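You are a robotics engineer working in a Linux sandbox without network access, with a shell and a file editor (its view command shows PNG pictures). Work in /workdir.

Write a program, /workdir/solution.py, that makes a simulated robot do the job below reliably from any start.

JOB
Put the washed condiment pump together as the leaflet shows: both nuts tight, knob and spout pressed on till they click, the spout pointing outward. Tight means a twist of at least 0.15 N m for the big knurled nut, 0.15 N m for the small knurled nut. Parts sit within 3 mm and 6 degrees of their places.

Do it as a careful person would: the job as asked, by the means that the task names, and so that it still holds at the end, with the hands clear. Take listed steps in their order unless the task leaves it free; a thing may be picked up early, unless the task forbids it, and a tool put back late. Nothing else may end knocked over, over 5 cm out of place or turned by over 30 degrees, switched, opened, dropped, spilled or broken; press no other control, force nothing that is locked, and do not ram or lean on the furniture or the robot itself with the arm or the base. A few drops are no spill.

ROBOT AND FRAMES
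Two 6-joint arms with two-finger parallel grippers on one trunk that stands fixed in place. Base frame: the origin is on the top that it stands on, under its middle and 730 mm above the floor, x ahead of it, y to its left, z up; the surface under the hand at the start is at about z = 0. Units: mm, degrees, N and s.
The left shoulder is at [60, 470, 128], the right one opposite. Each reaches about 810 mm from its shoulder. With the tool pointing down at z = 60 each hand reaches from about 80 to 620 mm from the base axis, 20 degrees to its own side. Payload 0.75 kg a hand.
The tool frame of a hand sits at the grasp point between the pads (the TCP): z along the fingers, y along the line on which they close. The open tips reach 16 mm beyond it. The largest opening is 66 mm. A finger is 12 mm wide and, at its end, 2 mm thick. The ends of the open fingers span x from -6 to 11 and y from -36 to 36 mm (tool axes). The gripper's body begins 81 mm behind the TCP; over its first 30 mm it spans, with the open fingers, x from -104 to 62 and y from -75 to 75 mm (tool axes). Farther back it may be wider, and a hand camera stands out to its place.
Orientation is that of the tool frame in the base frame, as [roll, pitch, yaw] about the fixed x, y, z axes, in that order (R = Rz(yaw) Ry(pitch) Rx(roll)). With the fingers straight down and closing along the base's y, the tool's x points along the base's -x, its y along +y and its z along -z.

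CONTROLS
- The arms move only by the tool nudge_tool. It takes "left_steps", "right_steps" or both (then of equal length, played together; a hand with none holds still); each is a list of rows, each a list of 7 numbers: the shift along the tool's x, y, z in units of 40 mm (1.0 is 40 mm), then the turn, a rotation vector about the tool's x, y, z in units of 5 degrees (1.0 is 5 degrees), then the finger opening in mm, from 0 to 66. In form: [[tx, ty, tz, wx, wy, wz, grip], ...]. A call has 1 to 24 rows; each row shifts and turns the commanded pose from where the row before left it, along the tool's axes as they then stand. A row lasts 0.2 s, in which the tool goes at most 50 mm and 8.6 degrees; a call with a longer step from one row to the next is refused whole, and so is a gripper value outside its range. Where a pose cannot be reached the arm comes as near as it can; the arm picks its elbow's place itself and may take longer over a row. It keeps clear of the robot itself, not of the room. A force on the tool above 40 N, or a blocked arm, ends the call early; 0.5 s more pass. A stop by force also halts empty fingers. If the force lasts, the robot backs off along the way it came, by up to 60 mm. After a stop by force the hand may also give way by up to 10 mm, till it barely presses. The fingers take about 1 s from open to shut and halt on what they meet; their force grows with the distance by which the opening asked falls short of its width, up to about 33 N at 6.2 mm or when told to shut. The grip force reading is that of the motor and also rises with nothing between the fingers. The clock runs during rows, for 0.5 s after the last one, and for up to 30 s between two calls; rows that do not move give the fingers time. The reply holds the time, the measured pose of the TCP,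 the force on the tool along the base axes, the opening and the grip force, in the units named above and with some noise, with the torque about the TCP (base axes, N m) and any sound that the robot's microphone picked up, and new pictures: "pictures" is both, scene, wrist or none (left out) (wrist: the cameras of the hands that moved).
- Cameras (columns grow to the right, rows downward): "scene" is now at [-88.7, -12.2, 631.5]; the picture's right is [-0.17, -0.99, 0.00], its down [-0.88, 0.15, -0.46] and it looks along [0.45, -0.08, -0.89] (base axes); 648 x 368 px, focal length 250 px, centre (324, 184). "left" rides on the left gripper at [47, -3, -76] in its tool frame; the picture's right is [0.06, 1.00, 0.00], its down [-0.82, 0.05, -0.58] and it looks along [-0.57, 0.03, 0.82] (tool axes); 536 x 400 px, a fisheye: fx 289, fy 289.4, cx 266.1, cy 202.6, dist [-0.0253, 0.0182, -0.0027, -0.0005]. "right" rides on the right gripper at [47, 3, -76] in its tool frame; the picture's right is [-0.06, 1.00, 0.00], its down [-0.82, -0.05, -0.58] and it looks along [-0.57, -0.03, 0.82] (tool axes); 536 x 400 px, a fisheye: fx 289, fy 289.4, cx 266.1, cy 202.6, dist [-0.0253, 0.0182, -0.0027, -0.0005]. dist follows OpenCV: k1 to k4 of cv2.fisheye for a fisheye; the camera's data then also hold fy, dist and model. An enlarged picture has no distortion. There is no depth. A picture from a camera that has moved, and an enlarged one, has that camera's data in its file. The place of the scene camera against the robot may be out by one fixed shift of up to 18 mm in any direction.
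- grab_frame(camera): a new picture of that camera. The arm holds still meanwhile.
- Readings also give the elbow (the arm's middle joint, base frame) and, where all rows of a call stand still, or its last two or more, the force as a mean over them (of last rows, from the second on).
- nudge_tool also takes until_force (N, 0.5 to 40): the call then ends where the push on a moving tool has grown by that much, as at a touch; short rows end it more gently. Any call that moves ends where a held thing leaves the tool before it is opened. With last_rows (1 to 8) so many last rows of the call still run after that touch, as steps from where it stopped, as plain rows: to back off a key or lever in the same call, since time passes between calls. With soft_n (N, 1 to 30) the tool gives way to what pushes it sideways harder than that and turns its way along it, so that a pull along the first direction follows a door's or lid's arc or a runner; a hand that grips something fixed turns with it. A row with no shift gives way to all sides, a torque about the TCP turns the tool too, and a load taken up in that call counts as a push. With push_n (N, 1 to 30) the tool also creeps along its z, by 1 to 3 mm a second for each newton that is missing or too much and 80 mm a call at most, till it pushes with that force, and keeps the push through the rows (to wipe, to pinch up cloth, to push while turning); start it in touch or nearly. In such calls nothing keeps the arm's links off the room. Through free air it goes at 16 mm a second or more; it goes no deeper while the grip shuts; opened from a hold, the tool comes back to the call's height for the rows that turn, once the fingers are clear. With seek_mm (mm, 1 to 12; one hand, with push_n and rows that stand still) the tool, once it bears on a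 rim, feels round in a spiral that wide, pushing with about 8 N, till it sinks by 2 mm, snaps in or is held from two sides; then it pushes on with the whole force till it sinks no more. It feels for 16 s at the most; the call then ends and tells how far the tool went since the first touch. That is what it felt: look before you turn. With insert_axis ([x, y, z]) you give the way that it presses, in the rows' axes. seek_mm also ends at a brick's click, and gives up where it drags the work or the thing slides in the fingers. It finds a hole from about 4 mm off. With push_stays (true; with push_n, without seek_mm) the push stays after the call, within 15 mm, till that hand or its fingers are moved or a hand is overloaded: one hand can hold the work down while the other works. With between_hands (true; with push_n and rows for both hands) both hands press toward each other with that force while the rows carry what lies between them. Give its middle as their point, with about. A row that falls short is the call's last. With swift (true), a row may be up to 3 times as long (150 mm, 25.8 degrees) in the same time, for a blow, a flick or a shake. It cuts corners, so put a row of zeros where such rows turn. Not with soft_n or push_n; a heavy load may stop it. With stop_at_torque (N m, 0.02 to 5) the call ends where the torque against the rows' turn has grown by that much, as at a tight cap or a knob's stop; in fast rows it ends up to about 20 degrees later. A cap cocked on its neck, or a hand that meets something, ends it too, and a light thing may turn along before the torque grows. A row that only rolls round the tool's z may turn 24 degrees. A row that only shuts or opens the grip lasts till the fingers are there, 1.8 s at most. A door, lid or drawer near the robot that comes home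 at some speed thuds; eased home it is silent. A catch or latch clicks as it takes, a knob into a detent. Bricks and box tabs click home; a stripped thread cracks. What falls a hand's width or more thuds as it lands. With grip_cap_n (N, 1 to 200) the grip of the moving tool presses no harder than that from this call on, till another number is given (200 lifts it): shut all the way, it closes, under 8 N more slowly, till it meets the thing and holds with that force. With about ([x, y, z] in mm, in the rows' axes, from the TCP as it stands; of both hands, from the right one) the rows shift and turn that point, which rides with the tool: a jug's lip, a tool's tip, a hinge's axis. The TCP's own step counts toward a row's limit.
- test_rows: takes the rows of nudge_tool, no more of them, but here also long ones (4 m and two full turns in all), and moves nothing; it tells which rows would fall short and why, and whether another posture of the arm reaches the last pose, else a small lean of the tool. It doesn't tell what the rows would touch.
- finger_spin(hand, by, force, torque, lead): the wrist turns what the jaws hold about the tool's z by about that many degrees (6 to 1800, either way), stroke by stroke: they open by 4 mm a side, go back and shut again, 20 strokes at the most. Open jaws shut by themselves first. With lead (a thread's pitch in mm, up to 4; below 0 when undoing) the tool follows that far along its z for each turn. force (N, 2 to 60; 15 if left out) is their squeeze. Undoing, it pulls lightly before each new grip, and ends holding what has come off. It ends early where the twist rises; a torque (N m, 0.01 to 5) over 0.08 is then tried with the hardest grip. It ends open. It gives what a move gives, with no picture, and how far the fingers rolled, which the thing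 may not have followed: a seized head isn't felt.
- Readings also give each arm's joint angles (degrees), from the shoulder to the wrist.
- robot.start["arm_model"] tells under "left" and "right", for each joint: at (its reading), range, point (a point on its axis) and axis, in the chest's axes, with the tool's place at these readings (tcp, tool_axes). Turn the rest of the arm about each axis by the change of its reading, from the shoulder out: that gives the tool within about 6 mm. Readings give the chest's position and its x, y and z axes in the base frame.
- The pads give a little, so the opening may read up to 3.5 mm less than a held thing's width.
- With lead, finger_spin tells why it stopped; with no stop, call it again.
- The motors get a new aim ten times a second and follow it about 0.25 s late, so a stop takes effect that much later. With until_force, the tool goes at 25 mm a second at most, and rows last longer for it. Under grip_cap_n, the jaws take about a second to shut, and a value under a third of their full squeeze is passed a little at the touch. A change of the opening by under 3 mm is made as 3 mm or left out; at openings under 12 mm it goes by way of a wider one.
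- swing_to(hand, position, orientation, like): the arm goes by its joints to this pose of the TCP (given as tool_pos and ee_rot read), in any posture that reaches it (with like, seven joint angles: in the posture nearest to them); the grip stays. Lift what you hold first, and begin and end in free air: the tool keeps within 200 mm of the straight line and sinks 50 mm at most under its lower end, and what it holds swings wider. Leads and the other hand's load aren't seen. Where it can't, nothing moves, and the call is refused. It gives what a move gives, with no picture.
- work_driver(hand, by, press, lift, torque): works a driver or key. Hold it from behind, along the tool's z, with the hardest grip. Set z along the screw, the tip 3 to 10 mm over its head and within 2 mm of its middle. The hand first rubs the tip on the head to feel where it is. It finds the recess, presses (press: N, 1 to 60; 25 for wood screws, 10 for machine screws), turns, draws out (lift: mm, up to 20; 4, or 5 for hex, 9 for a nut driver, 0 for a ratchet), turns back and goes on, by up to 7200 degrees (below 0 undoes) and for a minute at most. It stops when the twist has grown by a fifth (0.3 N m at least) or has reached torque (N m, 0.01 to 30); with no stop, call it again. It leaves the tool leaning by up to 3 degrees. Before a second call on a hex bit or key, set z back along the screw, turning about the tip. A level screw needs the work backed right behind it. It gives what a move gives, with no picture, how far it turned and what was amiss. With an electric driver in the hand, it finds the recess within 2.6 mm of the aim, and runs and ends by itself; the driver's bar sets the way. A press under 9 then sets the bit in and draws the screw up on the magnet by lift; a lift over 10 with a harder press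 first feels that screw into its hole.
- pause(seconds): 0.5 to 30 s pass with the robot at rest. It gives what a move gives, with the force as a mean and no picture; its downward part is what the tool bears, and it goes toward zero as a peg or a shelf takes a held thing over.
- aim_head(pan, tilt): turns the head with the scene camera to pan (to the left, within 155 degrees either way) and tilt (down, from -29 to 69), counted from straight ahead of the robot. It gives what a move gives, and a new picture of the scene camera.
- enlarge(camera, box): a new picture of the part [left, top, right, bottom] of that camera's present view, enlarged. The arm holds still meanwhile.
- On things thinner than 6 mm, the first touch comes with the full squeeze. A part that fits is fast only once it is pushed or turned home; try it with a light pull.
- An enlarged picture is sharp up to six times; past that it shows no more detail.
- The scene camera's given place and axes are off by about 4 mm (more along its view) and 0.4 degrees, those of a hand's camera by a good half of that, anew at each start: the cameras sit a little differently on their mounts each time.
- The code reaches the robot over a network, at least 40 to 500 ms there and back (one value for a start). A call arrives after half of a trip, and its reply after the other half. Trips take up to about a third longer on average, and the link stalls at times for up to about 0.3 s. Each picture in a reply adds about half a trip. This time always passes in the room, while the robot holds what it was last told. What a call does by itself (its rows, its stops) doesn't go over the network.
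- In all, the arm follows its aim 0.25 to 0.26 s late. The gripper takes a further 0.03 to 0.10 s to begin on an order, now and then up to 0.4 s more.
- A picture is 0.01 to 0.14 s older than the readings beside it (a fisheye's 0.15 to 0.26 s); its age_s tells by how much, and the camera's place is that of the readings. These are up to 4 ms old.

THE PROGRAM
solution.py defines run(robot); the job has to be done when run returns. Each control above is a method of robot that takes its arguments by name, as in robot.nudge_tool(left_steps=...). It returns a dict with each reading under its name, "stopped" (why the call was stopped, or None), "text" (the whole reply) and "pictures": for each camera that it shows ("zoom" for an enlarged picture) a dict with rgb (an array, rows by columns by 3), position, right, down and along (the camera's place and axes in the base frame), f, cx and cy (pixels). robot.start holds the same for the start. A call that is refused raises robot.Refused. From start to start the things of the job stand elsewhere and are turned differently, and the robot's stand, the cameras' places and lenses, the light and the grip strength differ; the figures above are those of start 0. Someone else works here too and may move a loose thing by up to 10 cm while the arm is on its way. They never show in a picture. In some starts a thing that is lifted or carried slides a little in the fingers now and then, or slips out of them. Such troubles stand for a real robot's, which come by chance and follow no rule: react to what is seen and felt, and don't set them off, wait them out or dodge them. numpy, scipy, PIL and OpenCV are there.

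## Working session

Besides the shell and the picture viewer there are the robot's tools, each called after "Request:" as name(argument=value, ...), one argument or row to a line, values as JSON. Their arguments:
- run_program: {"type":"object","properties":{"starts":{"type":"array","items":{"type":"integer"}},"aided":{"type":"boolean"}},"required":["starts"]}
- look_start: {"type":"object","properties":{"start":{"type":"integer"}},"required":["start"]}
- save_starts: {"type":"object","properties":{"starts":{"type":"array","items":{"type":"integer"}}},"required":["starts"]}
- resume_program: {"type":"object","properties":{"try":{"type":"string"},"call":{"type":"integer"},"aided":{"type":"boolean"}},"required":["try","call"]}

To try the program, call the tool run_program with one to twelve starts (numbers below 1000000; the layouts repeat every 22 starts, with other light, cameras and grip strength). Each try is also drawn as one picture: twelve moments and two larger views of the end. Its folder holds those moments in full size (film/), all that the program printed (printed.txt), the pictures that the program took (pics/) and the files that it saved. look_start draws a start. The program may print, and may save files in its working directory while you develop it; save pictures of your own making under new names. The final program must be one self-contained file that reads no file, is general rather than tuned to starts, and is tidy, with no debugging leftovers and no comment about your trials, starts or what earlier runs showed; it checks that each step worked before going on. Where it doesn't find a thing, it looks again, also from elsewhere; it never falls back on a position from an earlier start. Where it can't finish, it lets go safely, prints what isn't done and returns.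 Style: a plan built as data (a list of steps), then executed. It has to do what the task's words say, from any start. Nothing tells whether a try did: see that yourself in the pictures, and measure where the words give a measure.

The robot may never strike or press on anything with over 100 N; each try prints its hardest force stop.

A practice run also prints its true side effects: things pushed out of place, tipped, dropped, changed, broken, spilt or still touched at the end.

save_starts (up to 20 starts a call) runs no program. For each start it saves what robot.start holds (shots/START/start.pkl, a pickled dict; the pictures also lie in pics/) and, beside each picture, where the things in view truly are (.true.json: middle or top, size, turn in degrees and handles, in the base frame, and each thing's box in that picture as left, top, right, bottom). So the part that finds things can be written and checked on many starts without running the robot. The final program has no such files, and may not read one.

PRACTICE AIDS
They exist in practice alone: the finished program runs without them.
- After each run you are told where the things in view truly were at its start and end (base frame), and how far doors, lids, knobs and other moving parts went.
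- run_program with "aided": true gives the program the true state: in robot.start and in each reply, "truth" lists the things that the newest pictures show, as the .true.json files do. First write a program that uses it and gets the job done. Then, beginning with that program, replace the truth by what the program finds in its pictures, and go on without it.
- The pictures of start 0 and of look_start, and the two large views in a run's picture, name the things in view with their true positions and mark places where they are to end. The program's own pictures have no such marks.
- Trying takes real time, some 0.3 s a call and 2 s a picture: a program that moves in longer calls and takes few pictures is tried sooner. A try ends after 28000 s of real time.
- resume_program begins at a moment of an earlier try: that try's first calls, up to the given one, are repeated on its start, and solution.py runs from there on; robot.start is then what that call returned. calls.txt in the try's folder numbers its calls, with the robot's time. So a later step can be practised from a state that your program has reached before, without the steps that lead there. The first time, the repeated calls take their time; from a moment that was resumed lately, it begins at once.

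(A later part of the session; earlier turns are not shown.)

```bash
cd /workdir; cat src/80_hands.py src/90_job.py
```

```text
# ---------------------------------------------------------------------------
# Handling parts.
# ---------------------------------------------------------------------------

Entry = namedtuple("Entry", "on mouth lead side tilts")
Entry.__doc__ = """A narrow place on a part's way in: its point lead has to meet the point mouth of
another part, and go over it (side 1) or into it (-1). The tilts are tried in turn; with none, the
place is wide enough to go straight through."""
PARKING = vec(330, 480, 290)
LOOKOUTS = [vec(x, y, 0) for y in (-220, -10, -420, 170) for x in (420, 220)]


class Hands:
    def __init__(self, link, bench):
        self.link, self.bench = link, bench
        self.arms = [Arm(link, "right"), Arm(link, "left")]
        self.main = self.arms[0]
        self.eyes = Eyes(link, bench)
        self.planner = Planner(self.arms, bench)
        self.calibrated = []

    @staticmethod
    def parking(arm):
        return frame(PARKING * (1, np.sign(arm.chain.shoulder[1]), 1), DOWN)

    def wake(self, arm):
        """Raises an arm from wherever it starts and swings it aside."""
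        arm.grip = WIDEST
        arm.play([shifted(arm.aim, max(0, PARKING[2] - arm.aim[2, 3]) * Z)])
        arm.swing(self.parking(arm))

    def park(self, arm):
        if norm(difference(arm.tool, self.parking(arm))[:3]) > 60:
            self.move(arm, self.parking(arm))

    def move(self, arm, T):
        goal = arm.postures(T)
        if np.isnan(goal).any():
            raise Setback("the arm does not reach there")
        arm.follow(self.planner.route(arm, goal))

    def go(self, arm, T):
        """Takes an arm to a pose, with the other one out of its way."""
        self.park(self.arms[arm is self.main])
        if arm not in self.calibrated:
            self.calibrate(arm)
        self.move(arm, T)

    def calibrate(self, arm):
        """Shows the bench to an arm's camera from several sides."""
        side, sure = np.sign(arm.chain.shoulder[1]), False
        tour = (((300, 190, 290), 0, 0), ((330, 130, 250), 80, 0), ((300, 40, 230), 150, 15), ((270, 250, 230), -60, 20))
        for spot, yaw, tilt in tour:
            self.move(arm, frame(vec(*spot) * (1, side, 1), turn(Z * yaw * -side) @ turn(Y * tilt) @ DOWN))
            sure |= arm.calibrate(arm.view(), self.bench.others(), [arm.fingers], (0,) if sure else range(-6, 7, 3))
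        if not sure:
            raise Setback(f"the {arm.side} hand's camera does not make out the bench")
        self.calibrated.append(arm)

    def look_at(self, arm, point, mm, slants=(0,), yaws=every(30)):
        """Takes a hand's camera to so far from a point, at one of these slants from the vertical."""
        if arm.held is None:
            arm.grip = WIDEST
        poses = []
        for yaw, slant, extra in itertools.product(yaws, slants, (0, -12)):
            eye = point + mm * turn(Z * yaw) @ turn(Y * -slant) @ Z
            T = frame(R=turn(Z * yaw) @ DOWN @ turn(Y * (20 - slant + extra)))
            poses.append(shifted(T, eye - apply(T @ arm.mount, 0 * Z)))
        self.go(arm, self.planner.easiest(arm, poses, 8))

    def hunt(self, names):
        """Looks for lost things: where they last were, from the head, and all over the bench."""
        bench = self.bench
        spots = [bench.things[name].middle * (1, 1, 0) for name in names if name in bench.things] + [None] + LOOKOUTS
        for sure, spot in itertools.product((0.5, 0.35), spots):
            if not bench.lost(names):
                return
            if spot is None:
                for arm in self.arms:
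                    self.park(arm)
                self.eyes.review(self.eyes.overview()[1], [], bench.lost(names), sure)
                continue
            try:
                self.look_at(self.main, spot, 290, (10, 25, 40))
            except Setback:
                continue
            self.eyes.review(self.eyes.take_bearings(self.main), self.eyes.hiders(self.main), bench.lost(names), sure)
        if bench.lost(names):
            raise Impasse(f"the {bench.lost(names)[0]} is nowhere to be seen")

    def approach(self, choice):
        """Brings the hand before a part and looks for it there. Returns the pose in which to grasp
        it, or None if it does not lie as was thought."""
        arm, thing = choice.arm, choice.thing
        arm.grip = choice.opening
        self.planner.spent.append(thing.T @ choice.grasp)
        poses = [backed(thing.T @ choice.grasp, mm) for mm in (BACK_OFF, 40, 30)]
        self.go(arm, next((T for T in poses if np.isfinite(arm.postures(T)).all() and arm.own_room(T) > 0), poses[-1]))
        view = self.eyes.take_bearings(arm)
        self.eyes.review(view, [arm.fingers])
        found = min(ends(self.eyes.see(arm, thing.name, 2.0, view)), key=lambda end: angle_between(end.axis, thing.axis))
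        self.bench.put(found)
        T = carried(thing, found) @ thing.T @ choice.grasp
        change = difference(T, thing.T @ choice.grasp)
        if norm(change[:3]) < 7 and norm(change[3:]) < 8:
            return T
        self.planner.spent.pop()
        return None

    def pick(self, arm, name, T):
        """Takes a part up, with the tool in this pose."""
        opening = arm.grip
        arm.glide(backed(T, 14))
        self.eyes.take_bearings(arm)
        T = carried(self.bench.things[name], self.eyes.see(arm, name, 1.0)) @ T
        arm.glide(backed(T, 3), 5)
        arm.settle(T, mm=0.8, tries=3)
        arm.set_grip(0)
        if not -4 < arm.width - GRIPS[name].width < 3:
            arm.set_grip(opening)
            self.bench.doubted.add(name)
            raise Setback(f"the fingers did not close on the {name}")
        held = self.bench.things.pop(name).moved(inverse(arm.tool))
        arm.held = held.at(shifted(held.T, -Y * apply(held.T, apply(inverse(held.T), PAD + (TIP - BITE) * Z) * Z)[1]))
        arm.glide(shifted(arm.tool, 25 * Z))
        self.eyes.see_load(arm, fresh=True)

    @staticmethod
    def tool_for(arm, goal, lead=0 * Z, tool=None):
        """The tool's pose that brings the held part's point lead to a pose."""
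        tool = arm.tool if tool is None else tool
        load = arm.held.moved(tool)
        R = goal[:3, :3] @ load.T[:3, :3].T if load.name in UNSYMMETRIC else turn_onto(load.axis, goal[:3, 2])
        return frame(goal[:3, 3] + R @ (tool[:3, 3] - apply(load.T, lead)), R @ tool[:3, :3])

    def let_go(self, arm, opening):
        load, arm.held = arm.load, None
        self.bench.put(load)
        arm.set_grip(opening)
        arm.back_off(BACK_OFF)

    def put_down(self, choice, look=True):
        arm = choice.arm
        self.go(arm, shifted(self.tool_for(arm, choice.goal, tool=choice.goal @ choice.grasp), 25 * Z))
        self.eyes.take_bearings(arm)
        if look:
            self.eyes.see_load(arm)
        T = self.tool_for(arm, choice.goal)
        arm.glide(shifted(T, 4 * Z))
        arm.glide(shifted(T, -1 * Z), 2.5, learn=0)
        self.let_go(arm, choice.opening)

    def set_aside(self, arm):
        """Lays what an arm holds on a free spot of the table."""
        choice = self.planner.carry(arm, [shifted(rest.T, 3 * Z) for rest in self.planner.rests(arm.held)], 6)
        if choice is NO_CHOICE:
            raise Setback(f"there is no room to set the {arm.held.name} down")
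        self.put_down(choice, look=False)

    def withdraw(self, arm):
        """Lifts a hand clear of what it was at, and finds out whether it has lost its load."""
        if arm.held is None and arm.width > 5:
            arm.set_grip(max(arm.grip, arm.width + 10 * (arm.grip == 0)))
        else:
            arm.rest()
        if arm.held is not None and arm.width < 5:
            load, arm.held = arm.load, None
            self.bench.put(resting(load, KINDS[load.name].steady[0], load.middle * (1, 1, 0)))
            self.bench.doubted.add(load.name)
        own = np.concatenate([thing.beads() for thing in self.eyes.hiders(arm)])
        beads = self.bench.beads()
        near = beads[cKDTree(own[:, :2]).query(beads[:, :2])[0] < 20]
        rise = near[:, 2].max(initial=BOARD_TOP) + 15 - own[:, 2].min()
        if rise > 0 and arm.held is None:
            arm.back_off(min(rise, BACK_OFF))
        elif rise > 0:
            arm.glide(shifted(arm.tool, rise * Z), learn=0)

    def mouth(self, entry):
        """Where a part has to enter: upright, and turned like the body."""
        body = self.bench.things["body"].T
        return frame(apply(self.bench.things[entry.on].T, entry.mouth), body[:3, :3])

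    def offset(self, arm, entry):
        return apply(arm.load.T, entry.lead) - self.mouth(entry)[:3, 3]

    def look_in(self, arm, entry, lean=0.3):
        """Finds the pump and the held part in one picture."""
        view = self.eyes.see_pump(arm)
        if entry.on != "body":
            self.eyes.see_fitted(arm, view, entry.on, spread(0.1, 0.1, 0.1, lean, lean, 0.01))
        self.eyes.see_load(arm, view)
        return view

    def over(self, arm, entry, height, aside=0.0, tilt=0.0):
        """The tool's pose with the held part over a mouth, and set off and dipped toward the camera."""
        mouth, near = self.mouth(entry), unit(arm.tool[:3, 0] * (1, 1, 0))
        goal = frame(mouth[:3, 3] + height * Z + aside * near, turn(np.cross(Z, near) * tilt) @ mouth[:3, :3])
        return self.tool_for(arm, goal, entry.lead)

    def enter(self, arm, entry):
        """Gets the held part past a narrow place. Tilted, its low edge passes the rim first, is drawn
        against it, and so leads the rest in."""
        swivel = 0.6 if arm.held.name == "cover plate" else 0.1
        if not entry.tilts:
            self.look_in(arm, entry)
            arm.glide(self.over(arm, entry, 3), 5)
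            arm.settle(self.over(arm, entry, 0), apply(arm.held.T, entry.lead), 1.2, swivel)
            return
        for tilt in itertools.islice(itertools.cycle(entry.tilts), 9):
            aside = 1.3 * entry.side * bool(tilt)
            arm.glide(self.over(arm, entry, 9, aside, tilt), 6)
            self.look_in(arm, entry)
            hover = self.over(arm, entry, 4, aside, tilt)
            arm.glide(hover, 2)
            arm.settle(hover, apply(arm.held.T, entry.lead), 0.7, swivel, 2)
            way = ((-1.5, aside, tilt), (-2.5, -0.8 * aside, tilt), (-4, -0.3 * aside, 0), (-5.5, 0, 0))
            arm.trace([self.over(arm, entry, *stage) for stage in way], 4 if tilt else 2)
            view = self.look_in(arm, entry)
            offset = self.offset(arm, entry)
            if offset[2] < -2.2 and norm(offset[:2]) < 2.5:
                return
            self.eyes.see_touching(arm, view, entry.lead, self.mouth(entry)[2, 3])
        raise Setback(f"the {arm.held.name} does not go in")


# ---------------------------------------------------------------------------
# The steps of the job.
# ---------------------------------------------------------------------------

Fitting = namedtuple("Fitting", "post release rest home entries")
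Fitting.__doc__ = """How a part goes in: on which post; at what heights of its foot it is let go, comes
to rest, and is home; and past which narrow places."""
INTO_BARREL = Entry("body", BARREL + 107 * Z, 0 * Z, -1, (0, 0, 5))
OVER_RISER = Entry("body", RISER + 128 * Z, 0 * Z, 1, (8,))
OVER_ROD = Entry("plunger", 97.5 * Z, 0 * Z, 1, (0, 0, 8))
OVER_BARREL = INTO_BARREL._replace(side=1, tilts=(0, 5))
FITTINGS = {
    "inlet ball": Fitting(BARREL, 106, 18, 18, [INTO_BARREL._replace(tilts=())]),
    "spring": Fitting(BARREL, 68, 18, 18, [INTO_BARREL]),
    "plunger": Fitting(BARREL, 79, 76.2, 76.2, [INTO_BARREL]),
    "cover plate": Fitting(0 * Z, 87, 85, 85, [OVER_ROD._replace(lead=BARREL, tilts=()),
                                               OVER_RISER._replace(lead=RISER, tilts=(0, 0, 4)),
                                               OVER_BARREL._replace(lead=BARREL, tilts=(0, 0, 4))]),
    "small nut": Fitting(RISER, 101, 99, 93, [OVER_RISER]),
    "big nut": Fitting(BARREL, 100, 99, 93, [OVER_ROD._replace(lead=17 * Z), OVER_BARREL]),
    "outlet ball": Fitting(RISER, 128.5, 117, 117, [OVER_RISER._replace(tilts=())]),
    "spout": Fitting(RISER, 118, 116, 114.5, [OVER_RISER]),
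    "first collar": Fitting(BARREL, 116, 114, 114, [OVER_ROD]),
    "second collar": Fitting(BARREL, 131, 129, 129, [OVER_ROD]),
    "knob": Fitting(BARREL, 165, 164.5, 163.5, [OVER_ROD]),
}
SUNKEN = ("inlet ball", "spring", "outlet ball")
PITCH = 2.0
TIGHT = 0.3


class Job:
    def __init__(self, robot):
        self.link, self.bench = Link(robot), Bench()
        self.hands = Hands(self.link, self.bench)
        self.arm, self.eyes, self.planner = self.hands.main, self.hands.eyes, self.hands.planner
        self.snaps_before = 0

    def place(self, name, height):
        return self.bench.in_pump(FITTINGS[name].post + height * Z)

    def assume(self, name, height):
        self.bench.put(KINDS[name].thing.at(self.place(name, height)))

    def misfit(self, name, height):
        """How far a part lies from its place at this height: a shift and a turn, in the body's axes."""
        thing, place = self.bench.things[name], self.place(name, height)
        return difference(inverse(place) @ carried(thing.at(place), thing) @ place, np.eye(4))

    def find(self, _):
        """Finds the pump's parts, and all that stands near them."""
        for arm in self.hands.arms:
            self.hands.wake(arm)
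        self.eyes.survey()
        self.hands.hunt(PARTS)

    def fetch(self, name, rise):
        """Gets a part into the main hand, if need be by way of the table or the other hand."""
        hands = self.hands
        for _ in range(8):
            hands.hunt(["body", name])
            choice, direct = self.planner.plan(name, self.place(name, FITTINGS[name].release), rise)
            T = hands.approach(choice)
            if T is not None:
                hands.pick(choice.arm, name, T)
                if direct:
                    return
                hands.put_down(choice)
        raise Setback(f"the {name} cannot be got hold of")

    def put_in(self, name):
        """Brings a part to its post, lets it go there, and sees that it has come to rest."""
        hands, arm, fitting = self.hands, self.arm, FITTINGS[name]
        if name not in self.bench.fitted:
            self.snaps_before = self.link.snaps
            first = fitting.entries[0]
            rise = hands.mouth(first)[2, 3] + 20 - fitting.release
            if arm.held is None:
                self.fetch(name, rise)
            hands.hunt(["body"])
            choice = self.planner.carry(arm, [self.place(name, fitting.release)], 4, rise)
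            if choice is NO_CHOICE:
                raise Setback(f"the {name} cannot be put in as it is held")
            T = hands.tool_for(arm, choice.goal, tool=choice.goal @ choice.grasp)
            beyond = -unit(T[:3, 0] * (1, 1, 0)) * (GRIPS[name].width / 2 + 5) * (name != "cover plate")
            hands.go(arm, shifted(T, rise * Z + beyond))
            self.eyes.take_bearings(arm)
            hands.look_in(arm, first, 1.5)
            if first.lead[2] or not first.tilts:
                arm.glide(hands.over(arm, first, first.lead[2] + 10))
            for entry in fitting.entries:
                hands.enter(arm, entry)
            arm.glide(hands.tool_for(arm, self.place(name, fitting.release)), 5, learn=0)
            self.bench.fitted.append(name)
            hands.let_go(arm, jaw_opening(name, 4))
        if not self.is_in(name, fitting.rest):
            self.bench.fitted.remove(name)
            self.bench.doubted.add(name)
            raise Setback(f"the {name} has not come to rest in its place")

    def is_in(self, name, height):
        """Looks, from up to three sides, whether a part stands in the pump at this height."""
        if name in SUNKEN:
            return self.is_down_the_bore(name, height)
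        yaw = bearing(-self.arm.tool[:3, 0])
        for side in (0, 120, 240):
            self.assume(name, height)
            if side:
                self.hands.look_at(self.arm, self.bench.things[name].middle, 165, (35,), yaw + side + vec(0, -30, 30))
            view = self.eyes.see_pump(self.arm, 1.5)
            shows = self.eyes.see_fitted(self.arm, view, name, spread(0.3, 0.3, 2, 0.7, 0.7, 3 * (name in UNSYMMETRIC) + 0.01))
            misfit = self.misfit(name, height)
            if shows and norm(misfit[:3]) < 3 and norm(misfit[3:5]) < 5:
                self.assume(name, height)
                return True
        return False

    def is_down_the_bore(self, name, height):
        """The same for a part that shows from above alone. The spring is too dark there: it must have
        sunk out of sight, and the plunger's height then tells that it is underneath."""
        self.assume(name, height)
        if name == "spring":
            view = self.eyes.see_pump(self.arm, 1.5)
            stuck = self.bench.things[name].at(self.place(name, FITTINGS[name].release))
            return self.eyes.shows_in_barrel(view, stuck, 0.7) < PLAIN
        for yaws in (every(30), every(30, 180), range(180, 360, 30)):
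            self.hands.look_at(self.arm, self.place(name, 128)[:3, 3], 125, yaws=yaws)
            view, ball = self.eyes.see_pump(self.arm, 1.5), self.bench.things[name]
            if is_red(view, ball) if KINDS[name].tone == "red" else self.eyes.shows_in_barrel(view, ball, 2.5) > SURE:
                return True
        return False

    def from_above(self, name, height, yaw, point=0 * Z):
        """The pose of the upright tool whose point is on a fitted part's axis, with the tips at a height."""
        R = turn(Z * yaw) @ DOWN
        return frame(apply(self.bench.things[name].T, height * Z) + TIP * Z - R @ point, R)

    def come_down(self, name, height, opening, yaws, point=0 * Z):
        """Takes the upright tool down to a fitted part. Returns its yaw."""
        arm, top = self.arm, KINDS[name].thing.cloud[:, 2].max()
        arm.grip = opening
        T = self.planner.easiest(arm, [self.from_above(name, height, yaw, point) for yaw in yaws], -6)
        above = shifted(T, (top + 15 - height) * Z)
        self.hands.go(arm, above)
        self.eyes.take_bearings(arm)
        self.eyes.see_pump(arm)
        yaw = bearing(-T[:3, 0])
        arm.glide(self.from_above(name, height + 3, yaw, point))
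        arm.settle(self.from_above(name, height, yaw, point), point, 1.0, tries=3)
        return yaw

    def screw(self, name):
        """Turns a nut down, stroke by stroke, till it is tight."""
        arm, fitting, opening = self.arm, FITTINGS[name], jaw_opening(name, 5)
        tips = GRIPS[name].heights[0] - BITE + 1
        self.come_down(name, tips, opening, every(30))
        for _ in range(9):
            arm.roll(-140 - arm.q[5])
            self.eyes.see_pump(arm, 1.5)
            arm.settle(self.from_above(name, tips, bearing(-arm.tool[:3, 0])), 0 * Z, 0.8, tries=3)
            arm.set_grip(0)
            if abs(arm.width - GRIPS[name].width) > 4:
                raise Setback(f"the fingers did not close on the {name}")
            left = self.misfit(name, fitting.home)[2]
            stopped = arm.roll(280, 23 if left > PITCH else 6, stop_at_torque=0.12)
            tight = stopped and self.tighten()
            self.assume(name, fitting.home + max(left - PITCH * (arm.q[5] + 140) / 360, 0))
            arm.rest()
            arm.set_grip(opening)
            if tight:
                arm.glide(shifted(arm.tool, 30 * Z))
                if not self.is_in(name, fitting.home):
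                    raise Setback(f"the {name} is stuck above its seat")
                return
        raise Setback(f"the {name} does not get tight")

    def tighten(self):
        """Twists the gripped nut a little further, holding the pump down by it. Tells whether it resists."""
        arm = self.arm
        arm.bear_down(arm.q, 20)
        for _ in range(8):
            arm.roll(2)
            if arm.reading("moment")[2] > TIGHT:
                return True
        return False

    def point_outward(self, name):
        """Turns the spout till it points away from the barrel."""
        arm, rest = self.arm, FITTINGS[name].rest
        for _ in range(5):
            yaws = bearing(self.bench.things["body"].T[:3, 0]) + vec(0, 180)
            self.hands.look_at(arm, apply(self.bench.things[name].T, (20, 0, 30)), 150, (10,), yaws)
            if not self.eyes.see_fitted(arm, self.eyes.see_pump(arm), name, spread(0.2, 0.2, 0.5, 0.3, 0.3, 4)):
                raise Setback(f"the {name} does not show")
            astray = self.misfit(name, rest)[5]
            if abs(astray) < 2:
                return
            self.come_down(name, 18, jaw_opening(name, 6), yaws + astray)
            arm.set_grip(0)
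            arm.roll(astray, 1.5)
            arm.set_grip(jaw_opening(name, 6))
            self.assume(name, rest)
            arm.glide(shifted(arm.tool, 35 * Z))
        raise Setback(f"the {name} does not stay pointing outward")

    def press(self, name):
        """Presses on a part with the shut fingers, harder and harder, till it clicks."""
        arm, fitting = self.arm, FITTINGS[name]
        top = apply(KINDS[name].thing.T, KINDS[name].thing.shapes[0].high * Z)[2]
        if self.link.snaps == self.snaps_before:
            yaw = self.come_down(name, top + 3, 0, every(30), PAD)
            q = arm.postures(self.from_above(name, top, yaw, PAD))
            for newtons in range(6, 37, 3):
                arm.bear_down(q, newtons)
                if self.link.snaps > self.snaps_before or arm.reading("ft_force")[2] > 33:
                    break
            arm.bear_down(q, 3)
            arm.glide(shifted(arm.tool, 35 * Z), learn=0)
            arm.set_grip(WIDEST)
        if self.link.snaps == self.snaps_before:
            raise Setback(f"the {name} has not clicked")
        if not self.is_in(name, fitting.home):
            raise Setback(f"the {name} does not sit as it should")

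    def stand_clear(self, _):
        for arm in self.hands.arms:
            self.hands.park(arm)

    def recover(self, keep):
        """Gets the hands clear after a setback. The main hand may keep its load for another try."""
        for arm in self.hands.calibrated:
            self.hands.withdraw(arm)
            if arm.held is not None and not (keep and arm is self.arm):
                self.hands.hunt(["body"])
                self.hands.set_aside(arm)

    def carry_out(self, step):
        self.planner.spent.clear()
        for attempt in range(TRIES):
            try:
                if attempt:
                    self.recover(keep=attempt % 2)
                return step.action(self, step.part)
            except Setback as setback:
                print(f"{step.words}: {setback}")
        raise Impasse(f"{TRIES} tries have failed")

    def give_up(self):
        """Lets go of everything as safely as can be, and takes the hands away."""
        for ending in (lambda: self.recover(keep=False),) * 2 + (lambda: self.stand_clear(None),):
            with contextlib.suppress(Setback, Impasse):
                ending()


# ---------------------------------------------------------------------------
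# The plan, in the leaflet's order.
# ---------------------------------------------------------------------------

TRIES = 10
Step = namedtuple("Step", "words action part")
PLAN = [
    Step("find the parts", Job.find, None),
    Step("put the inlet ball into the barrel", Job.put_in, "inlet ball"),
    Step("put the spring into the barrel", Job.put_in, "spring"),
    Step("put the plunger into the barrel", Job.put_in, "plunger"),
    Step("lay the cover plate on", Job.put_in, "cover plate"),
    Step("put the small nut on the riser", Job.put_in, "small nut"),
    Step("tighten the small nut", Job.screw, "small nut"),
    Step("put the big nut on the barrel", Job.put_in, "big nut"),
    Step("tighten the big nut", Job.screw, "big nut"),
    Step("put the outlet ball into the riser", Job.put_in, "outlet ball"),
    Step("put the spout on the riser", Job.put_in, "spout"),
    Step("point the spout outward", Job.point_outward, "spout"),
    Step("press the spout on", Job.press, "spout"),
    Step("see that the spout points outward", Job.point_outward, "spout"),
    Step("put the first collar on the rod", Job.put_in, "first collar"),
    Step("put the second collar on the rod", Job.put_in, "second collar"),
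    Step("put the knob on the rod", Job.put_in, "knob"),
    Step("press the knob on", Job.press, "knob"),
    Step("take the hands away", Job.stand_clear, None),
]


def run(robot):
    job = Job(robot)
    for number, step in enumerate(PLAN):
        try:
            job.carry_out(step)
        except Impasse as impasse:
            job.give_up()
            print(f"Gave up: {impasse}. Not done:", "; ".join(step.words for step in PLAN[number:]))
            return
    print("The pump is put together.")
```

```bash
cd /workdir; cat src/30_vision.py src/75_eyes.py src/60_bench.py
```

```text
# ---------------------------------------------------------------------------
# Pictures, and fitting shapes to their edges.
# ---------------------------------------------------------------------------

Fit = namedtuple("Fit", "move share count information")


def doubled(normals):
    return np.c_[normals[:, 0] ** 2 - normals[:, 1] ** 2, 2 * normals.prod(1)].astype(np.float32)


class View:
    """A picture with its lens and its camera's pose. emphasis tells how much an edge counts at each pixel."""

    def __init__(self, picture, T=None):
        self.image = cv2.GaussianBlur(picture["rgb"].astype(np.float32), (0, 0), 0.8)
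        self.size = vec(*self.image.shape[1::-1])
        self.focal = vec(picture["f"], picture.get("fy", picture["f"]))
        self.centre = vec(picture["cx"], picture["cy"]) - 0.5
        self.dist = picture.get("dist")
        axes = np.c_[picture["right"], picture["down"], picture["along"]]
        self.told = frame(picture["position"], Rotation.from_matrix(axes).as_matrix())
        self.T = self.told if T is None else T
        self.emphasis = np.ones(self.image.shape[:2], np.float32)
        self.fields = {}

    @property
    def eye(self):
        return self.T[:3, 3]

    def project(self, points):
        p = (np.atleast_2d(points) - self.eye) @ self.T[:3, :3]
        if self.dist is None:
            return p[:, :2] / np.maximum(p[:, 2:], 1e-3) * self.focal + self.centre
        r = np.maximum(norm(p[:, :2], axis=1), 1e-9)
        theta = np.arctan2(r, p[:, 2])
        bent = theta * np.polyval([*self.dist[::-1], 1], np.minimum(theta, 1.3) ** 2)
        return p[:, :2] * (bent / r)[:, None] * self.focal + self.centre

    def rays(self, pixels):
        p = (np.atleast_2d(pixels) - self.centre) / self.focal
        if self.dist is not None:
            bent = theta = np.maximum(norm(p, axis=1), 1e-9)
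            for _ in range(4):
                theta = bent / np.polyval([*self.dist[::-1], 1], theta ** 2)
            p = p * (np.tan(theta) / bent)[:, None]
        return unit(np.c_[p, np.ones(len(p))]) @ self.T[:3, :3].T

    def on_level(self, pixels, z):
        d = self.rays(pixels)
        return self.eye + d * ((z - self.eye[2]) / np.minimum(d[:, 2], -1e-3))[:, None]

    def scale(self, point):
        """Pixels per mm at a point."""
        return self.focal[0] / norm(point - self.eye)

    def inside(self, pixels, margin=3):
        return ((pixels >= margin) & (pixels <= self.size - 1 - margin)).all(1)

    def sample(self, pixels, image=None):
        grid = np.atleast_3d(pixels).astype(np.float32) if pixels.ndim > 2 else pixels[None].astype(np.float32)
        values = cv2.remap(self.image if image is None else image, grid, None, cv2.INTER_LINEAR,
                           borderMode=cv2.BORDER_REPLICATE)
        return values if pixels.ndim > 2 else values[0]

    def outline(self, things, hiders=(), spacing=4.0):
        """Visible edge points of the things: in space, in the picture, and their normals there."""
        pieces = []
        for thing in things:
            points, tangents = thing.edges(self.eye, spacing / self.scale(thing.T[:3, 3]))
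            seen = self.inside(self.project(points))
            for other in things:
                if other is not thing:
                    seen &= ~other.hides(points, self.eye)
            for other in hiders:
                seen &= ~other.hides(points, self.eye, 1.0)
            pieces.append((points[seen], tangents[seen]))
        points, tangents = joined(pieces)
        pixels = self.project(points)
        along = self.project(points + 0.1 * tangents) - pixels
        return points, pixels, unit(along)[:, ::-1] * (1, -1)

    def seek_edges(self, pixels, normals, reach):
        """For each point the way along its normal to the likeliest edge, and that edge's weight."""
        k = np.arange(-reach - 1.5, reach + 1.6, 0.5)
        line = pixels[:, None] + k[None, :, None] * normals[:, None]
        aside = (normals[:, ::-1] * (1.5, -1.5))[:, None]
        strips = [self.sample(line + s * aside) for s in (-1, 0, 1)]
        profile = sum(strips) / 3
        slope = norm(profile[:, 4:] - profile[:, :-4], axis=2) / 2
        sideways = norm(strips[2] - strips[0], axis=2)[:, 3:-3] / 3
        before, here, after = slope[:, :-2], slope[:, 1:-1], slope[:, 2:]
        strength = here / (here + 8.0) * ((here > before) & (here >= after) & (here > 2 * sideways) & (here > 2))
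        strength, k = strength * self.sample(line[:, 3:-3], self.emphasis), k[3:-3]
        best = np.argmax(strength * np.exp(-0.5 * (k / reach) ** 2), axis=1)
        pick = np.arange(len(pixels)), best
        curve = np.minimum(before[pick] - 2 * here[pick] + after[pick], -1e-6)
        return k[best] + 0.25 * (before[pick] - after[pick]) / curve, strength[pick]

    def field(self, blur):
        """Edge direction (doubled angle) times strength, spread by a blur."""
        if not self.fields:
            gx, gy = (cv2.Sobel(self.image, cv2.CV_32F, *d, scale=1 / 8) for d in ((1, 0), (0, 1)))
            a, b = (gx * gx - gy * gy).sum(2), 2 * (gx * gy).sum(2)
            power = np.hypot(a, b) + 1e-6
            slope, half = np.sqrt(power), np.arctan2(b, a) / 2
            here = np.dstack(np.meshgrid(np.arange(self.size[0]), np.arange(self.size[1])))
            step = np.dstack([np.cos(half), np.sin(half)])
            crest = (slope >= self.sample(here + step, slope)) & (slope > self.sample(here - step, slope))
            weight = crest * power / (power + 36.0) * (slope > 2.5) * self.emphasis
            self.fields[0] = (np.dstack([a, b]) * (weight / power)[..., None]).astype(np.float32)
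        if blur not in self.fields:
            wide = cv2.GaussianBlur(self.fields[0], (0, 0), blur) * (2.5 * blur)
            self.fields[blur] = wide / np.maximum(norm(wide, axis=2, keepdims=True), 1)
        return self.fields[blur]

    def slide(self, pixels, normals, reach, blur=1.5):
        """How well an outline lies on edges for each shift within reach: (scores, shifts)."""
        stride = max(1, int(blur))
        k = np.arange(-int(reach / stride + 1), int(reach / stride + 1) + 1) * stride
        spots = np.round(pixels).astype(int)
        low, high = spots.min(0) + k[0], spots.max(0) + k[-1] + 1
        patch = np.zeros((*(high - low)[::-1], 2), np.float32)
        a, b = np.maximum(low, 0), np.minimum(high, self.size.astype(int))
        patch[a[1] - low[1]:b[1] - low[1], a[0] - low[0]:b[0] - low[0]] = self.field(blur)[a[1]:b[1], a[0]:b[0]]
        shifts, pitch = np.dstack(np.meshgrid(k, k)), (1, patch.shape[1])
        found = patch.view(np.complex64).take(((spots - low) @ pitch)[:, None] + (shifts @ pitch).ravel())
        scores = (doubled(normals).view(np.complex64).conj().T @ found).real / len(spots)
        return scores.reshape(len(k), len(k)), shifts

    def agreement(self, things, hiders=(), blur=1.5):
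        """How well the things' outline lies on edges, from about 0 to 1."""
        _, pixels, normals = self.outline(things, hiders)
        if len(pixels) < 8:
            return 0.0
        return float((self.sample(pixels, self.field(blur)) * doubled(normals)).sum(1).mean())

    def best_shift(self, things, reach, hiders=(), blur=1.5):
        """The shift in the picture that lays the things' outline best on edges, and its score."""
        _, pixels, normals = self.outline(things, hiders, 5.0)
        if len(pixels) < 8:
            return np.zeros(2), 0.0
        scores, shifts = self.slide(pixels, normals, reach, blur)
        best = np.unravel_index(np.argmax(scores), scores.shape)
        return shifts[best].astype(float), float(scores[best])


def fit(things, view, pivot, doubt, start=None, hiders=(), reaches=(6, 4, 3, 2, 1.5, 1.5)):
    """The common motion of the things that lays their edges on those in the view.

    doubt is the covariance, before looking, of the shift and of the turn round the pivot. The things
    may also look a little too large or small, so their size tells only roughly how far off they are."""
    prior = block_diag(inverse(doubt), 1 / 0.15 ** 2)
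    x = np.zeros(6) if start is None else np.array(start, float)
    result = Fit(motion(x, pivot), 0.0, 0, np.zeros((6, 6)))
    for reach in reaches:
        move = motion(x, pivot)
        points, pixels, normals = view.outline([thing.moved(move) for thing in things], hiders)
        if len(points) < 4:
            return result
        slopes = np.stack([((view.project(points + 0.01 * e) - pixels) * normals).sum(1) * 100 for e in (X, Y, Z)], 1)
        outward = points - points.mean(0)
        J = np.c_[slopes, np.radians(np.cross(points - pivot - x[:3], slopes)),
                  (slopes * outward).sum(1) / np.sqrt((outward ** 2).sum(1).mean())]
        blur = np.maximum(0.25 * norm(slopes, axis=1), 1)
        gap, strength = view.seek_edges(pixels, normals, max(reach, 1.5 * np.median(blur)))
        step = np.zeros(7)
        trust = min(1.0, 60 / len(gap)) / (0.35 * blur) ** 2
        for _ in range(6):
            weight = trust * strength / (1 + ((gap - J @ step) / np.maximum(0.25 * reach + 0.1, 0.5 * blur)) ** 2) ** 1.5
            total = J.T @ (J * weight[:, None]) + prior
            step = np.linalg.solve(total, J.T @ (weight * gap) - prior[:, :6] @ x)
        x = np.r_[x[:3] + step[:3], rotvec_of(turn(step[3:6]) @ turn(x[3:]))]
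        share = np.mean((strength > 0) & (np.abs(gap - J @ step) < blur))
        information = (total - prior - np.outer(total[6], total[6]) / total[6, 6])[:6, :6]
        result = Fit(motion(x, pivot), float(share), len(gap), information)
    return result


def sight(things, view, pivot, doubt, hiders=(), rolls=(0,)):
    """Like fit, but it first searches the picture as widely as the doubt asks for."""
    points, pixels, _ = view.outline(things, hiders)
    if len(points) < 8:
        return Fit(np.eye(4), 0.0, 0, np.zeros((6, 6)))
    spot = points[np.argmin(norm(pixels - pixels.mean(0), axis=1))]
    J = np.transpose([view.project(apply(motion(0.01 * e, pivot), spot))[0] - view.project(spot)[0]
                      for e in np.eye(6)]) * 100
    scatter = J @ doubt @ J.T + 0.01 * np.eye(2)
    reach = min(3 * np.sqrt(np.linalg.eigvalsh(scatter)[-1]), 120)
    trials = []
    for roll in rolls:
        spun = about(view.eye, turn(unit(spot - view.eye) * roll))
        shift, score = view.best_shift([thing.moved(spun) for thing in things], reach, hiders, 3 if reach > 25 else 1.5)
        trials.append((score, motion(doubt @ J.T @ np.linalg.solve(scatter, shift), pivot) @ spun))
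    move = max(trials, key=lambda trial: trial[0])[1]
    start = np.r_[apply(move, pivot) - pivot, rotvec_of(move[:3, :3])]
    reaches = [r for r in (12, 9, 6, 4) if r < reach / 3] + [3, 2, 1.5, 1.5]
    return fit(things, view, pivot, doubt, start, hiders, reaches)




# ---------------------------------------------------------------------------
# Keeping the bench up to date by what the cameras show.
# ---------------------------------------------------------------------------

SURE, PLAIN = 0.5, 0.7


def level(T):
    """The pose stood upright on the table."""
    return frame(T[:3, 3] * (1, 1, 0), turn(Z * bearing(T[:3, 0])))


def carried(old, new):
    """The motion from one pose of a part to another, less the spin where that is of no account."""
    if old.name in UNSYMMETRIC:
        return new.T @ inverse(old.T)
    return shifted(about(old.middle, turn_onto(old.axis, new.axis)), new.middle - old.middle)


def along_axes(R, shifts, turns):
    """A doubt with these scatters along and round the axes of R."""
    both = block_diag(R, R)
    return both @ spread(*shifts, *turns) @ both.T


def refit(thing, view, pivot, doubt, hiders, anew=False):
    """The thing where the view shows it, and how well it shows. Where it shows poorly, the doubt is
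    widened. A spring has to be tried in several spins."""
    spring, trials = thing.name == "spring", []
    loose = np.r_[0 * Z, thing.axis] * (10 if spring else 0)
    for factor, handicap in ((1, 0), (9, 0.08)):
        for spin in range(0, 360, 40) if spring and (anew or handicap) else (0,):
            spun = thing.moved(about(thing.middle, turn(thing.axis * spin)))
            found = sight([spun], view, pivot, factor * doubt + thing.doubt + np.outer(loose, loose), hiders)
            seen = spun.moved(found.move)
            trials.append((seen, view.agreement([seen], hiders), handicap))
        seen, score, _ = max(trials, key=lambda trial: trial[1] - trial[2])
        if score > SURE + 0.1:
            break
    seen.doubt = thing.doubt / 3
    return seen, score


def is_red(view, ball):
    red, green, _ = view.sample(view.project(ball.middle + circle(4, 2)[0] * 4)).mean(0)
    return red > 1.7 * green


class Eyes:
    def __init__(self, link, bench):
        self.link, self.bench, self.head = link, bench, None

    @staticmethod
    def hiders(arm):
        return [arm.fingers] + ([] if arm.held is None else [arm.load])

    def overview(self):
        """The scene camera's picture of the bench: whole, and enlarged."""
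        picture = self.link("aim_head", pan=-8, tilt=62)["pictures"]["scene"]
        view = View(picture, self.head)
        if self.head is None:
            locate_camera(view)
            self.head = view.T
        return view, View(mosaic(self.link, picture), self.head)

    def survey(self):
        """Finds all that the scene camera shows, the large and plain things first."""
        whole, enlarged = self.overview()
        Search(whole, self.bench, UPRIGHTS + STAND).find([KINDS[name] for name in LEAFLETS], 0.35)
        search = Search(enlarged, self.bench, UPRIGHTS + STAND)
        for names, sure in ((BOARDS, 0.35), (PARTS[:1], 0.35), (PARTS[1:9], 0.6), (PARTS[1:], 0.35)):
            search.find([KINDS[name] for name in self.bench.lost(names)], sure)
        self.bench.clutter = search.clutter()

    def search(self, view, hiders, names, sure):
        """Those of the named things that a view shows, wherever they were thought to be."""
        search = Search(view, self.bench.without(names), hiders + UPRIGHTS + STAND)
        return search.find([self.bench.kind(name) for name in names], sure)

    def review(self, view, hiders, wanted=(), sure=0.5):
        """Looks for the wanted things, and for any loose part that does not show where it should."""
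        bench, names = self.bench, list(wanted)
        for thing in bench.others(*wanted, *bench.fitted, *BOARDS, *LEAFLETS):
            before = hiders + UPRIGHTS + bench.others(thing.name, *BOARDS)
            shown = len(view.outline([thing], before)[0]) * 4 / view.scale(thing.middle)
            if thing.name in bench.doubted or (shown > 4 * thing.radius and view.best_shift([thing], 5, before)[1] < 0.3):
                names.append(thing.name)
        for thing in self.search(view, hiders, names, sure) if names else ():
            bench.put(thing)

    def take_bearings(self, arm):
        """Sets the arm's idea of its pose right by all that is known on the bench. Returns the picture."""
        view = arm.view()
        arm.calibrate(view, self.bench.others(*self.bench.doubted), self.hiders(arm))
        return view

    def close_look(self, arm, thing, mm):
        """A loose part as it shows within a few times mm of where it is put, and how well."""
        tilt = 0.3 if abs(thing.axis[2]) > 0.9995 else 2 * mm
        doubt = spread(mm, mm, 0.6 + 0.1 * tilt, tilt, tilt, 1.5 * mm)
        hiders = [arm.fingers] + self.bench.others(thing.name)
        return refit(thing, arm.view(thing.beads()), thing.middle, doubt, hiders, mm > 1)

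    def see(self, arm, name, mm, whole=None):
        """Finds a loose part again. If it shows poorly, the whole picture is searched for a better match."""
        trials = [self.close_look(arm, self.bench.things[name], mm)]
        if whole and trials[0][1] < PLAIN:
            trials += [self.close_look(arm, rival, mm) for rival in self.search(whole, [arm.fingers], [name], 0.3)]
        seen, score = max(trials, key=lambda trial: trial[1])
        if score < SURE:
            self.bench.doubted.add(name)
            raise Setback(f"the {name} is not where it was")
        self.bench.put(seen)
        return seen

    def see_load(self, arm, view=None, fresh=False):
        """Finds how a part sits in the fingers: it may have slid up or down, or swung round the pads."""
        load, tool = arm.load, arm.tool
        doubt = along_axes(tool[:3, :3], (0.3, 1.0 if fresh else 0.3, 0.3), (1.0, 2.0, 1.0)) + spread(0, 0, 1.5, 0, 0, 0)
        pivot, view = apply(tool, PAD + (TIP - BITE) * Z), view or arm.view(load.beads())

        def moved(slide, swing):
            thing = load.moved(shifted(about(pivot, turn(tool[:3, 1] * swing)), -slide * Z))
            return refit(thing, view, pivot, doubt, [arm.fingers] + self.bench.pump)

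        trials = [moved(0, 0)]
        if trials[0][1] < (SURE if load.name == "spring" else PLAIN):
            others = [moved(*way) for way in itertools.product((0, 3.5, 7), (0, -9, 9, -20, 20)) if any(way)]
            trials += [trial for trial in others if trial[1] > trials[0][1] + 0.06]
        seen, score = max(trials, key=lambda trial: trial[1])
        if score < SURE:
            raise Setback(f"the {load.name} has shifted in the fingers")
        arm.held = seen.moved(inverse(tool))

    def see_touching(self, arm, view, lead, height):
        """The same for a part whose point lead is known to bear on a rim at this height."""
        load = arm.load
        point = apply(load.T, lead)
        ray = unit(point - view.eye)
        load = load.at(shifted(load.T, ray * (height - point[2]) / ray[2]))
        doubt = spread(1, 1, 0.1, 0, 0, 0) + along_axes(arm.tool[:3, :3], 0 * Z, (0.3, 0.5, 0.3))
        seen, score = refit(load, view, apply(load.T, lead), doubt, [arm.fingers] + self.bench.pump)
        if score >= SURE:
            arm.held = seen.moved(inverse(arm.tool))

    def see_pump(self, arm, mm=1.0):
        """Finds the pump again, with what is in it. Returns the picture, which also shows the arm's load."""
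        body = self.bench.things["body"]
        view = arm.view(np.concatenate([thing.beads() for thing in self.bench.pump + self.hiders(arm)[1:]]))
        back = level(body.T) @ inverse(body.T)
        things = [thing.moved(back) for thing in self.bench.pump]
        for scatter in (mm, 4 * mm):
            doubt = spread(scatter, scatter, 0.5, 0.2, 0.2, 0.7 * scatter)
            found = sight(things, view, apply(back @ body.T, 100 * Z), doubt, self.hiders(arm))
            if found.share >= 0.35:
                self.bench.move_pump(found.move @ back)
                if "cover plate" in self.bench.fitted:
                    self.see_fitted(arm, view, "cover plate", spread(0.2, 0.2, 0.01, 0.01, 0.01, 0.4))
            if found.share >= 0.35 or found.count <= 100:
                return view
        self.bench.doubted.add("body")
        raise Setback("the pump is not where it was")

    def shows_in_barrel(self, view, thing, mm):
        """How well a part shows in the barrel or through its mouth."""
        lid = Thing("lid", [Slab(oblong(200, 200), 106, 107, holes=[(0, 0, 15.3)])], self.bench.in_pump(BARREL))
        return refit(thing, view, thing.middle, spread(mm, mm, mm, 0.1, 0.1, 0.1), [lid], True)[1]

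    def see_fitted(self, arm, view, name, doubt):
        """Finds how a part stands in the pump. Tells whether it shows."""
        thing = self.bench.things[name]
        seen, score = refit(thing, view, thing.T[:3, 3], doubt, self.hiders(arm) + self.bench.others(name))
        if score >= SURE:
            self.bench.things[name] = seen
        return score >= SURE


# ---------------------------------------------------------------------------
# What is on the bench, and how much room it leaves to a hand.
# ---------------------------------------------------------------------------

BOARD_TOP, RAIL_TOP = 8.0, 20.0


class Bench:
    """things: all that has been found, by name. fitted: the parts that are in the pump.
    doubted: things that are no longer where they were last seen. clutter: points that stand for
    whatever else is on the table."""

    def __init__(self):
        self.things = {}
        self.fitted = ["body"]
        self.doubted = set()
        self.clutter = np.zeros((0, 3))

    @property
    def pump(self):
        return [self.things[name] for name in self.fitted if name in self.things]

    def others(self, *names):
        return [thing for name, thing in self.things.items() if name not in names]

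    def lost(self, names):
        return [name for name in names if name in self.doubted or name not in self.things]

    def in_pump(self, place):
        """The pose of a part that sits at this place in the body's frame."""
        return self.things["body"].T @ frame(place)

    def kind(self, name):
        """What to look for under a name: the body comes with all that is in it."""
        if name != "body" or len(self.pump) < 2:
            return KINDS[name]
        back = inverse(self.things[name].T)
        return KINDS[name]._replace(thing=Thing(name, [thing.moved(back) for thing in self.pump]))

    def without(self, names):
        other = copy.copy(self)
        other.things = {thing.name: thing for thing in self.others(*names, *self.fitted * ("body" in names))}
        return other

    def put(self, thing):
        """Notes where a thing has been found."""
        if thing.name == "body" and self.pump:
            self.move_pump(thing.T @ inverse(self.things["body"].T))
        else:
            self.things[thing.name] = thing
        self.doubted.discard(thing.name)

    def move_pump(self, move):
        for thing in self.pump:
            self.things[thing.name] = thing.moved(move)

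    def floor(self, points, margin=0.0, rails=False):
        """The height of the table or of a board under points."""
        height = np.zeros(points.shape[:-1])
        for board in (self.things[name] for name in BOARDS if name in self.things):
            for slab in board.shapes if rails else board.shapes[:1]:
                if isinstance(slab, Slab):
                    height[slab.covers(apply(inverse(board.T), points), margin)] = slab.high
        return height

    def uneven(self, point, radius):
        """Whether a board's edge runs near a point."""
        return bool(np.ptp(self.floor(point + circle(radius, 10)[0] * radius)))

    def collides(self, thing):
        """Whether a thing would reach well into another."""
        rivals = self.others(*BOARDS) if thing.name in PARTS else self.others()
        pairs = [pair for other in rivals for pair in itertools.permutations((thing, other))]
        return any(a.contains(b.beads()).mean() > 0.08 for a, b in pairs)

    def beads(self, *but):
        """Points on all that rises above the floor."""
        clouds = [self.clutter] + [thing.beads() for thing in (POLE, FOOT, ARM_BASE)]
        for thing in self.others(*but):
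            cloud = thing.beads()
            clouds.append(cloud[cloud[:, 2] > BOARD_TOP + 1] if thing.name in BOARDS else cloud)
        return np.concatenate(clouds)


def distance_to(hull, points):
    return (points @ hull.normals.T - hull.offsets).max(1).min(initial=100.0)


def hand_room(T, opening, beads):
    """How far the points lie from the fingers and from the rest of the hand, beyond what each needs."""
    points = apply(inverse(T), beads)
    points = points[(np.abs(points - (-20, 0, -95)) < (130, 115, 150)).all(1)]
    points[:, 1] = np.abs(points[:, 1])
    behind = points[points[:, 2] < -40]
    return min(distance_to(jaws(opening).shapes[0], points) - 2, *(distance_to(part, behind) - 7 for part in HAND))


def floor_room(T, opening, bench):
    """The same for the floor, and for many poses at once."""
    rooms = []
    for shapes, need in ((jaws(opening).shapes, 1.5), (HAND, 7)):
        corners = np.concatenate([shape.corners for shape in shapes])
        points = corners @ np.swapaxes(T[..., :3, :3], -1, -2) + T[..., None, :3, 3]
        rooms.append((points[..., 2] - bench.floor(points, 1.5)).min(-1) - need)
    return np.minimum(*rooms)


def forearm_room(arm, q, tree):
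    elbow, wrist = arm.chain.skeleton(q + arm.errors[:6])[0][[2, 4]]
    return tree.query(np.linspace(elbow, wrist, 10))[0].min() - 45
```

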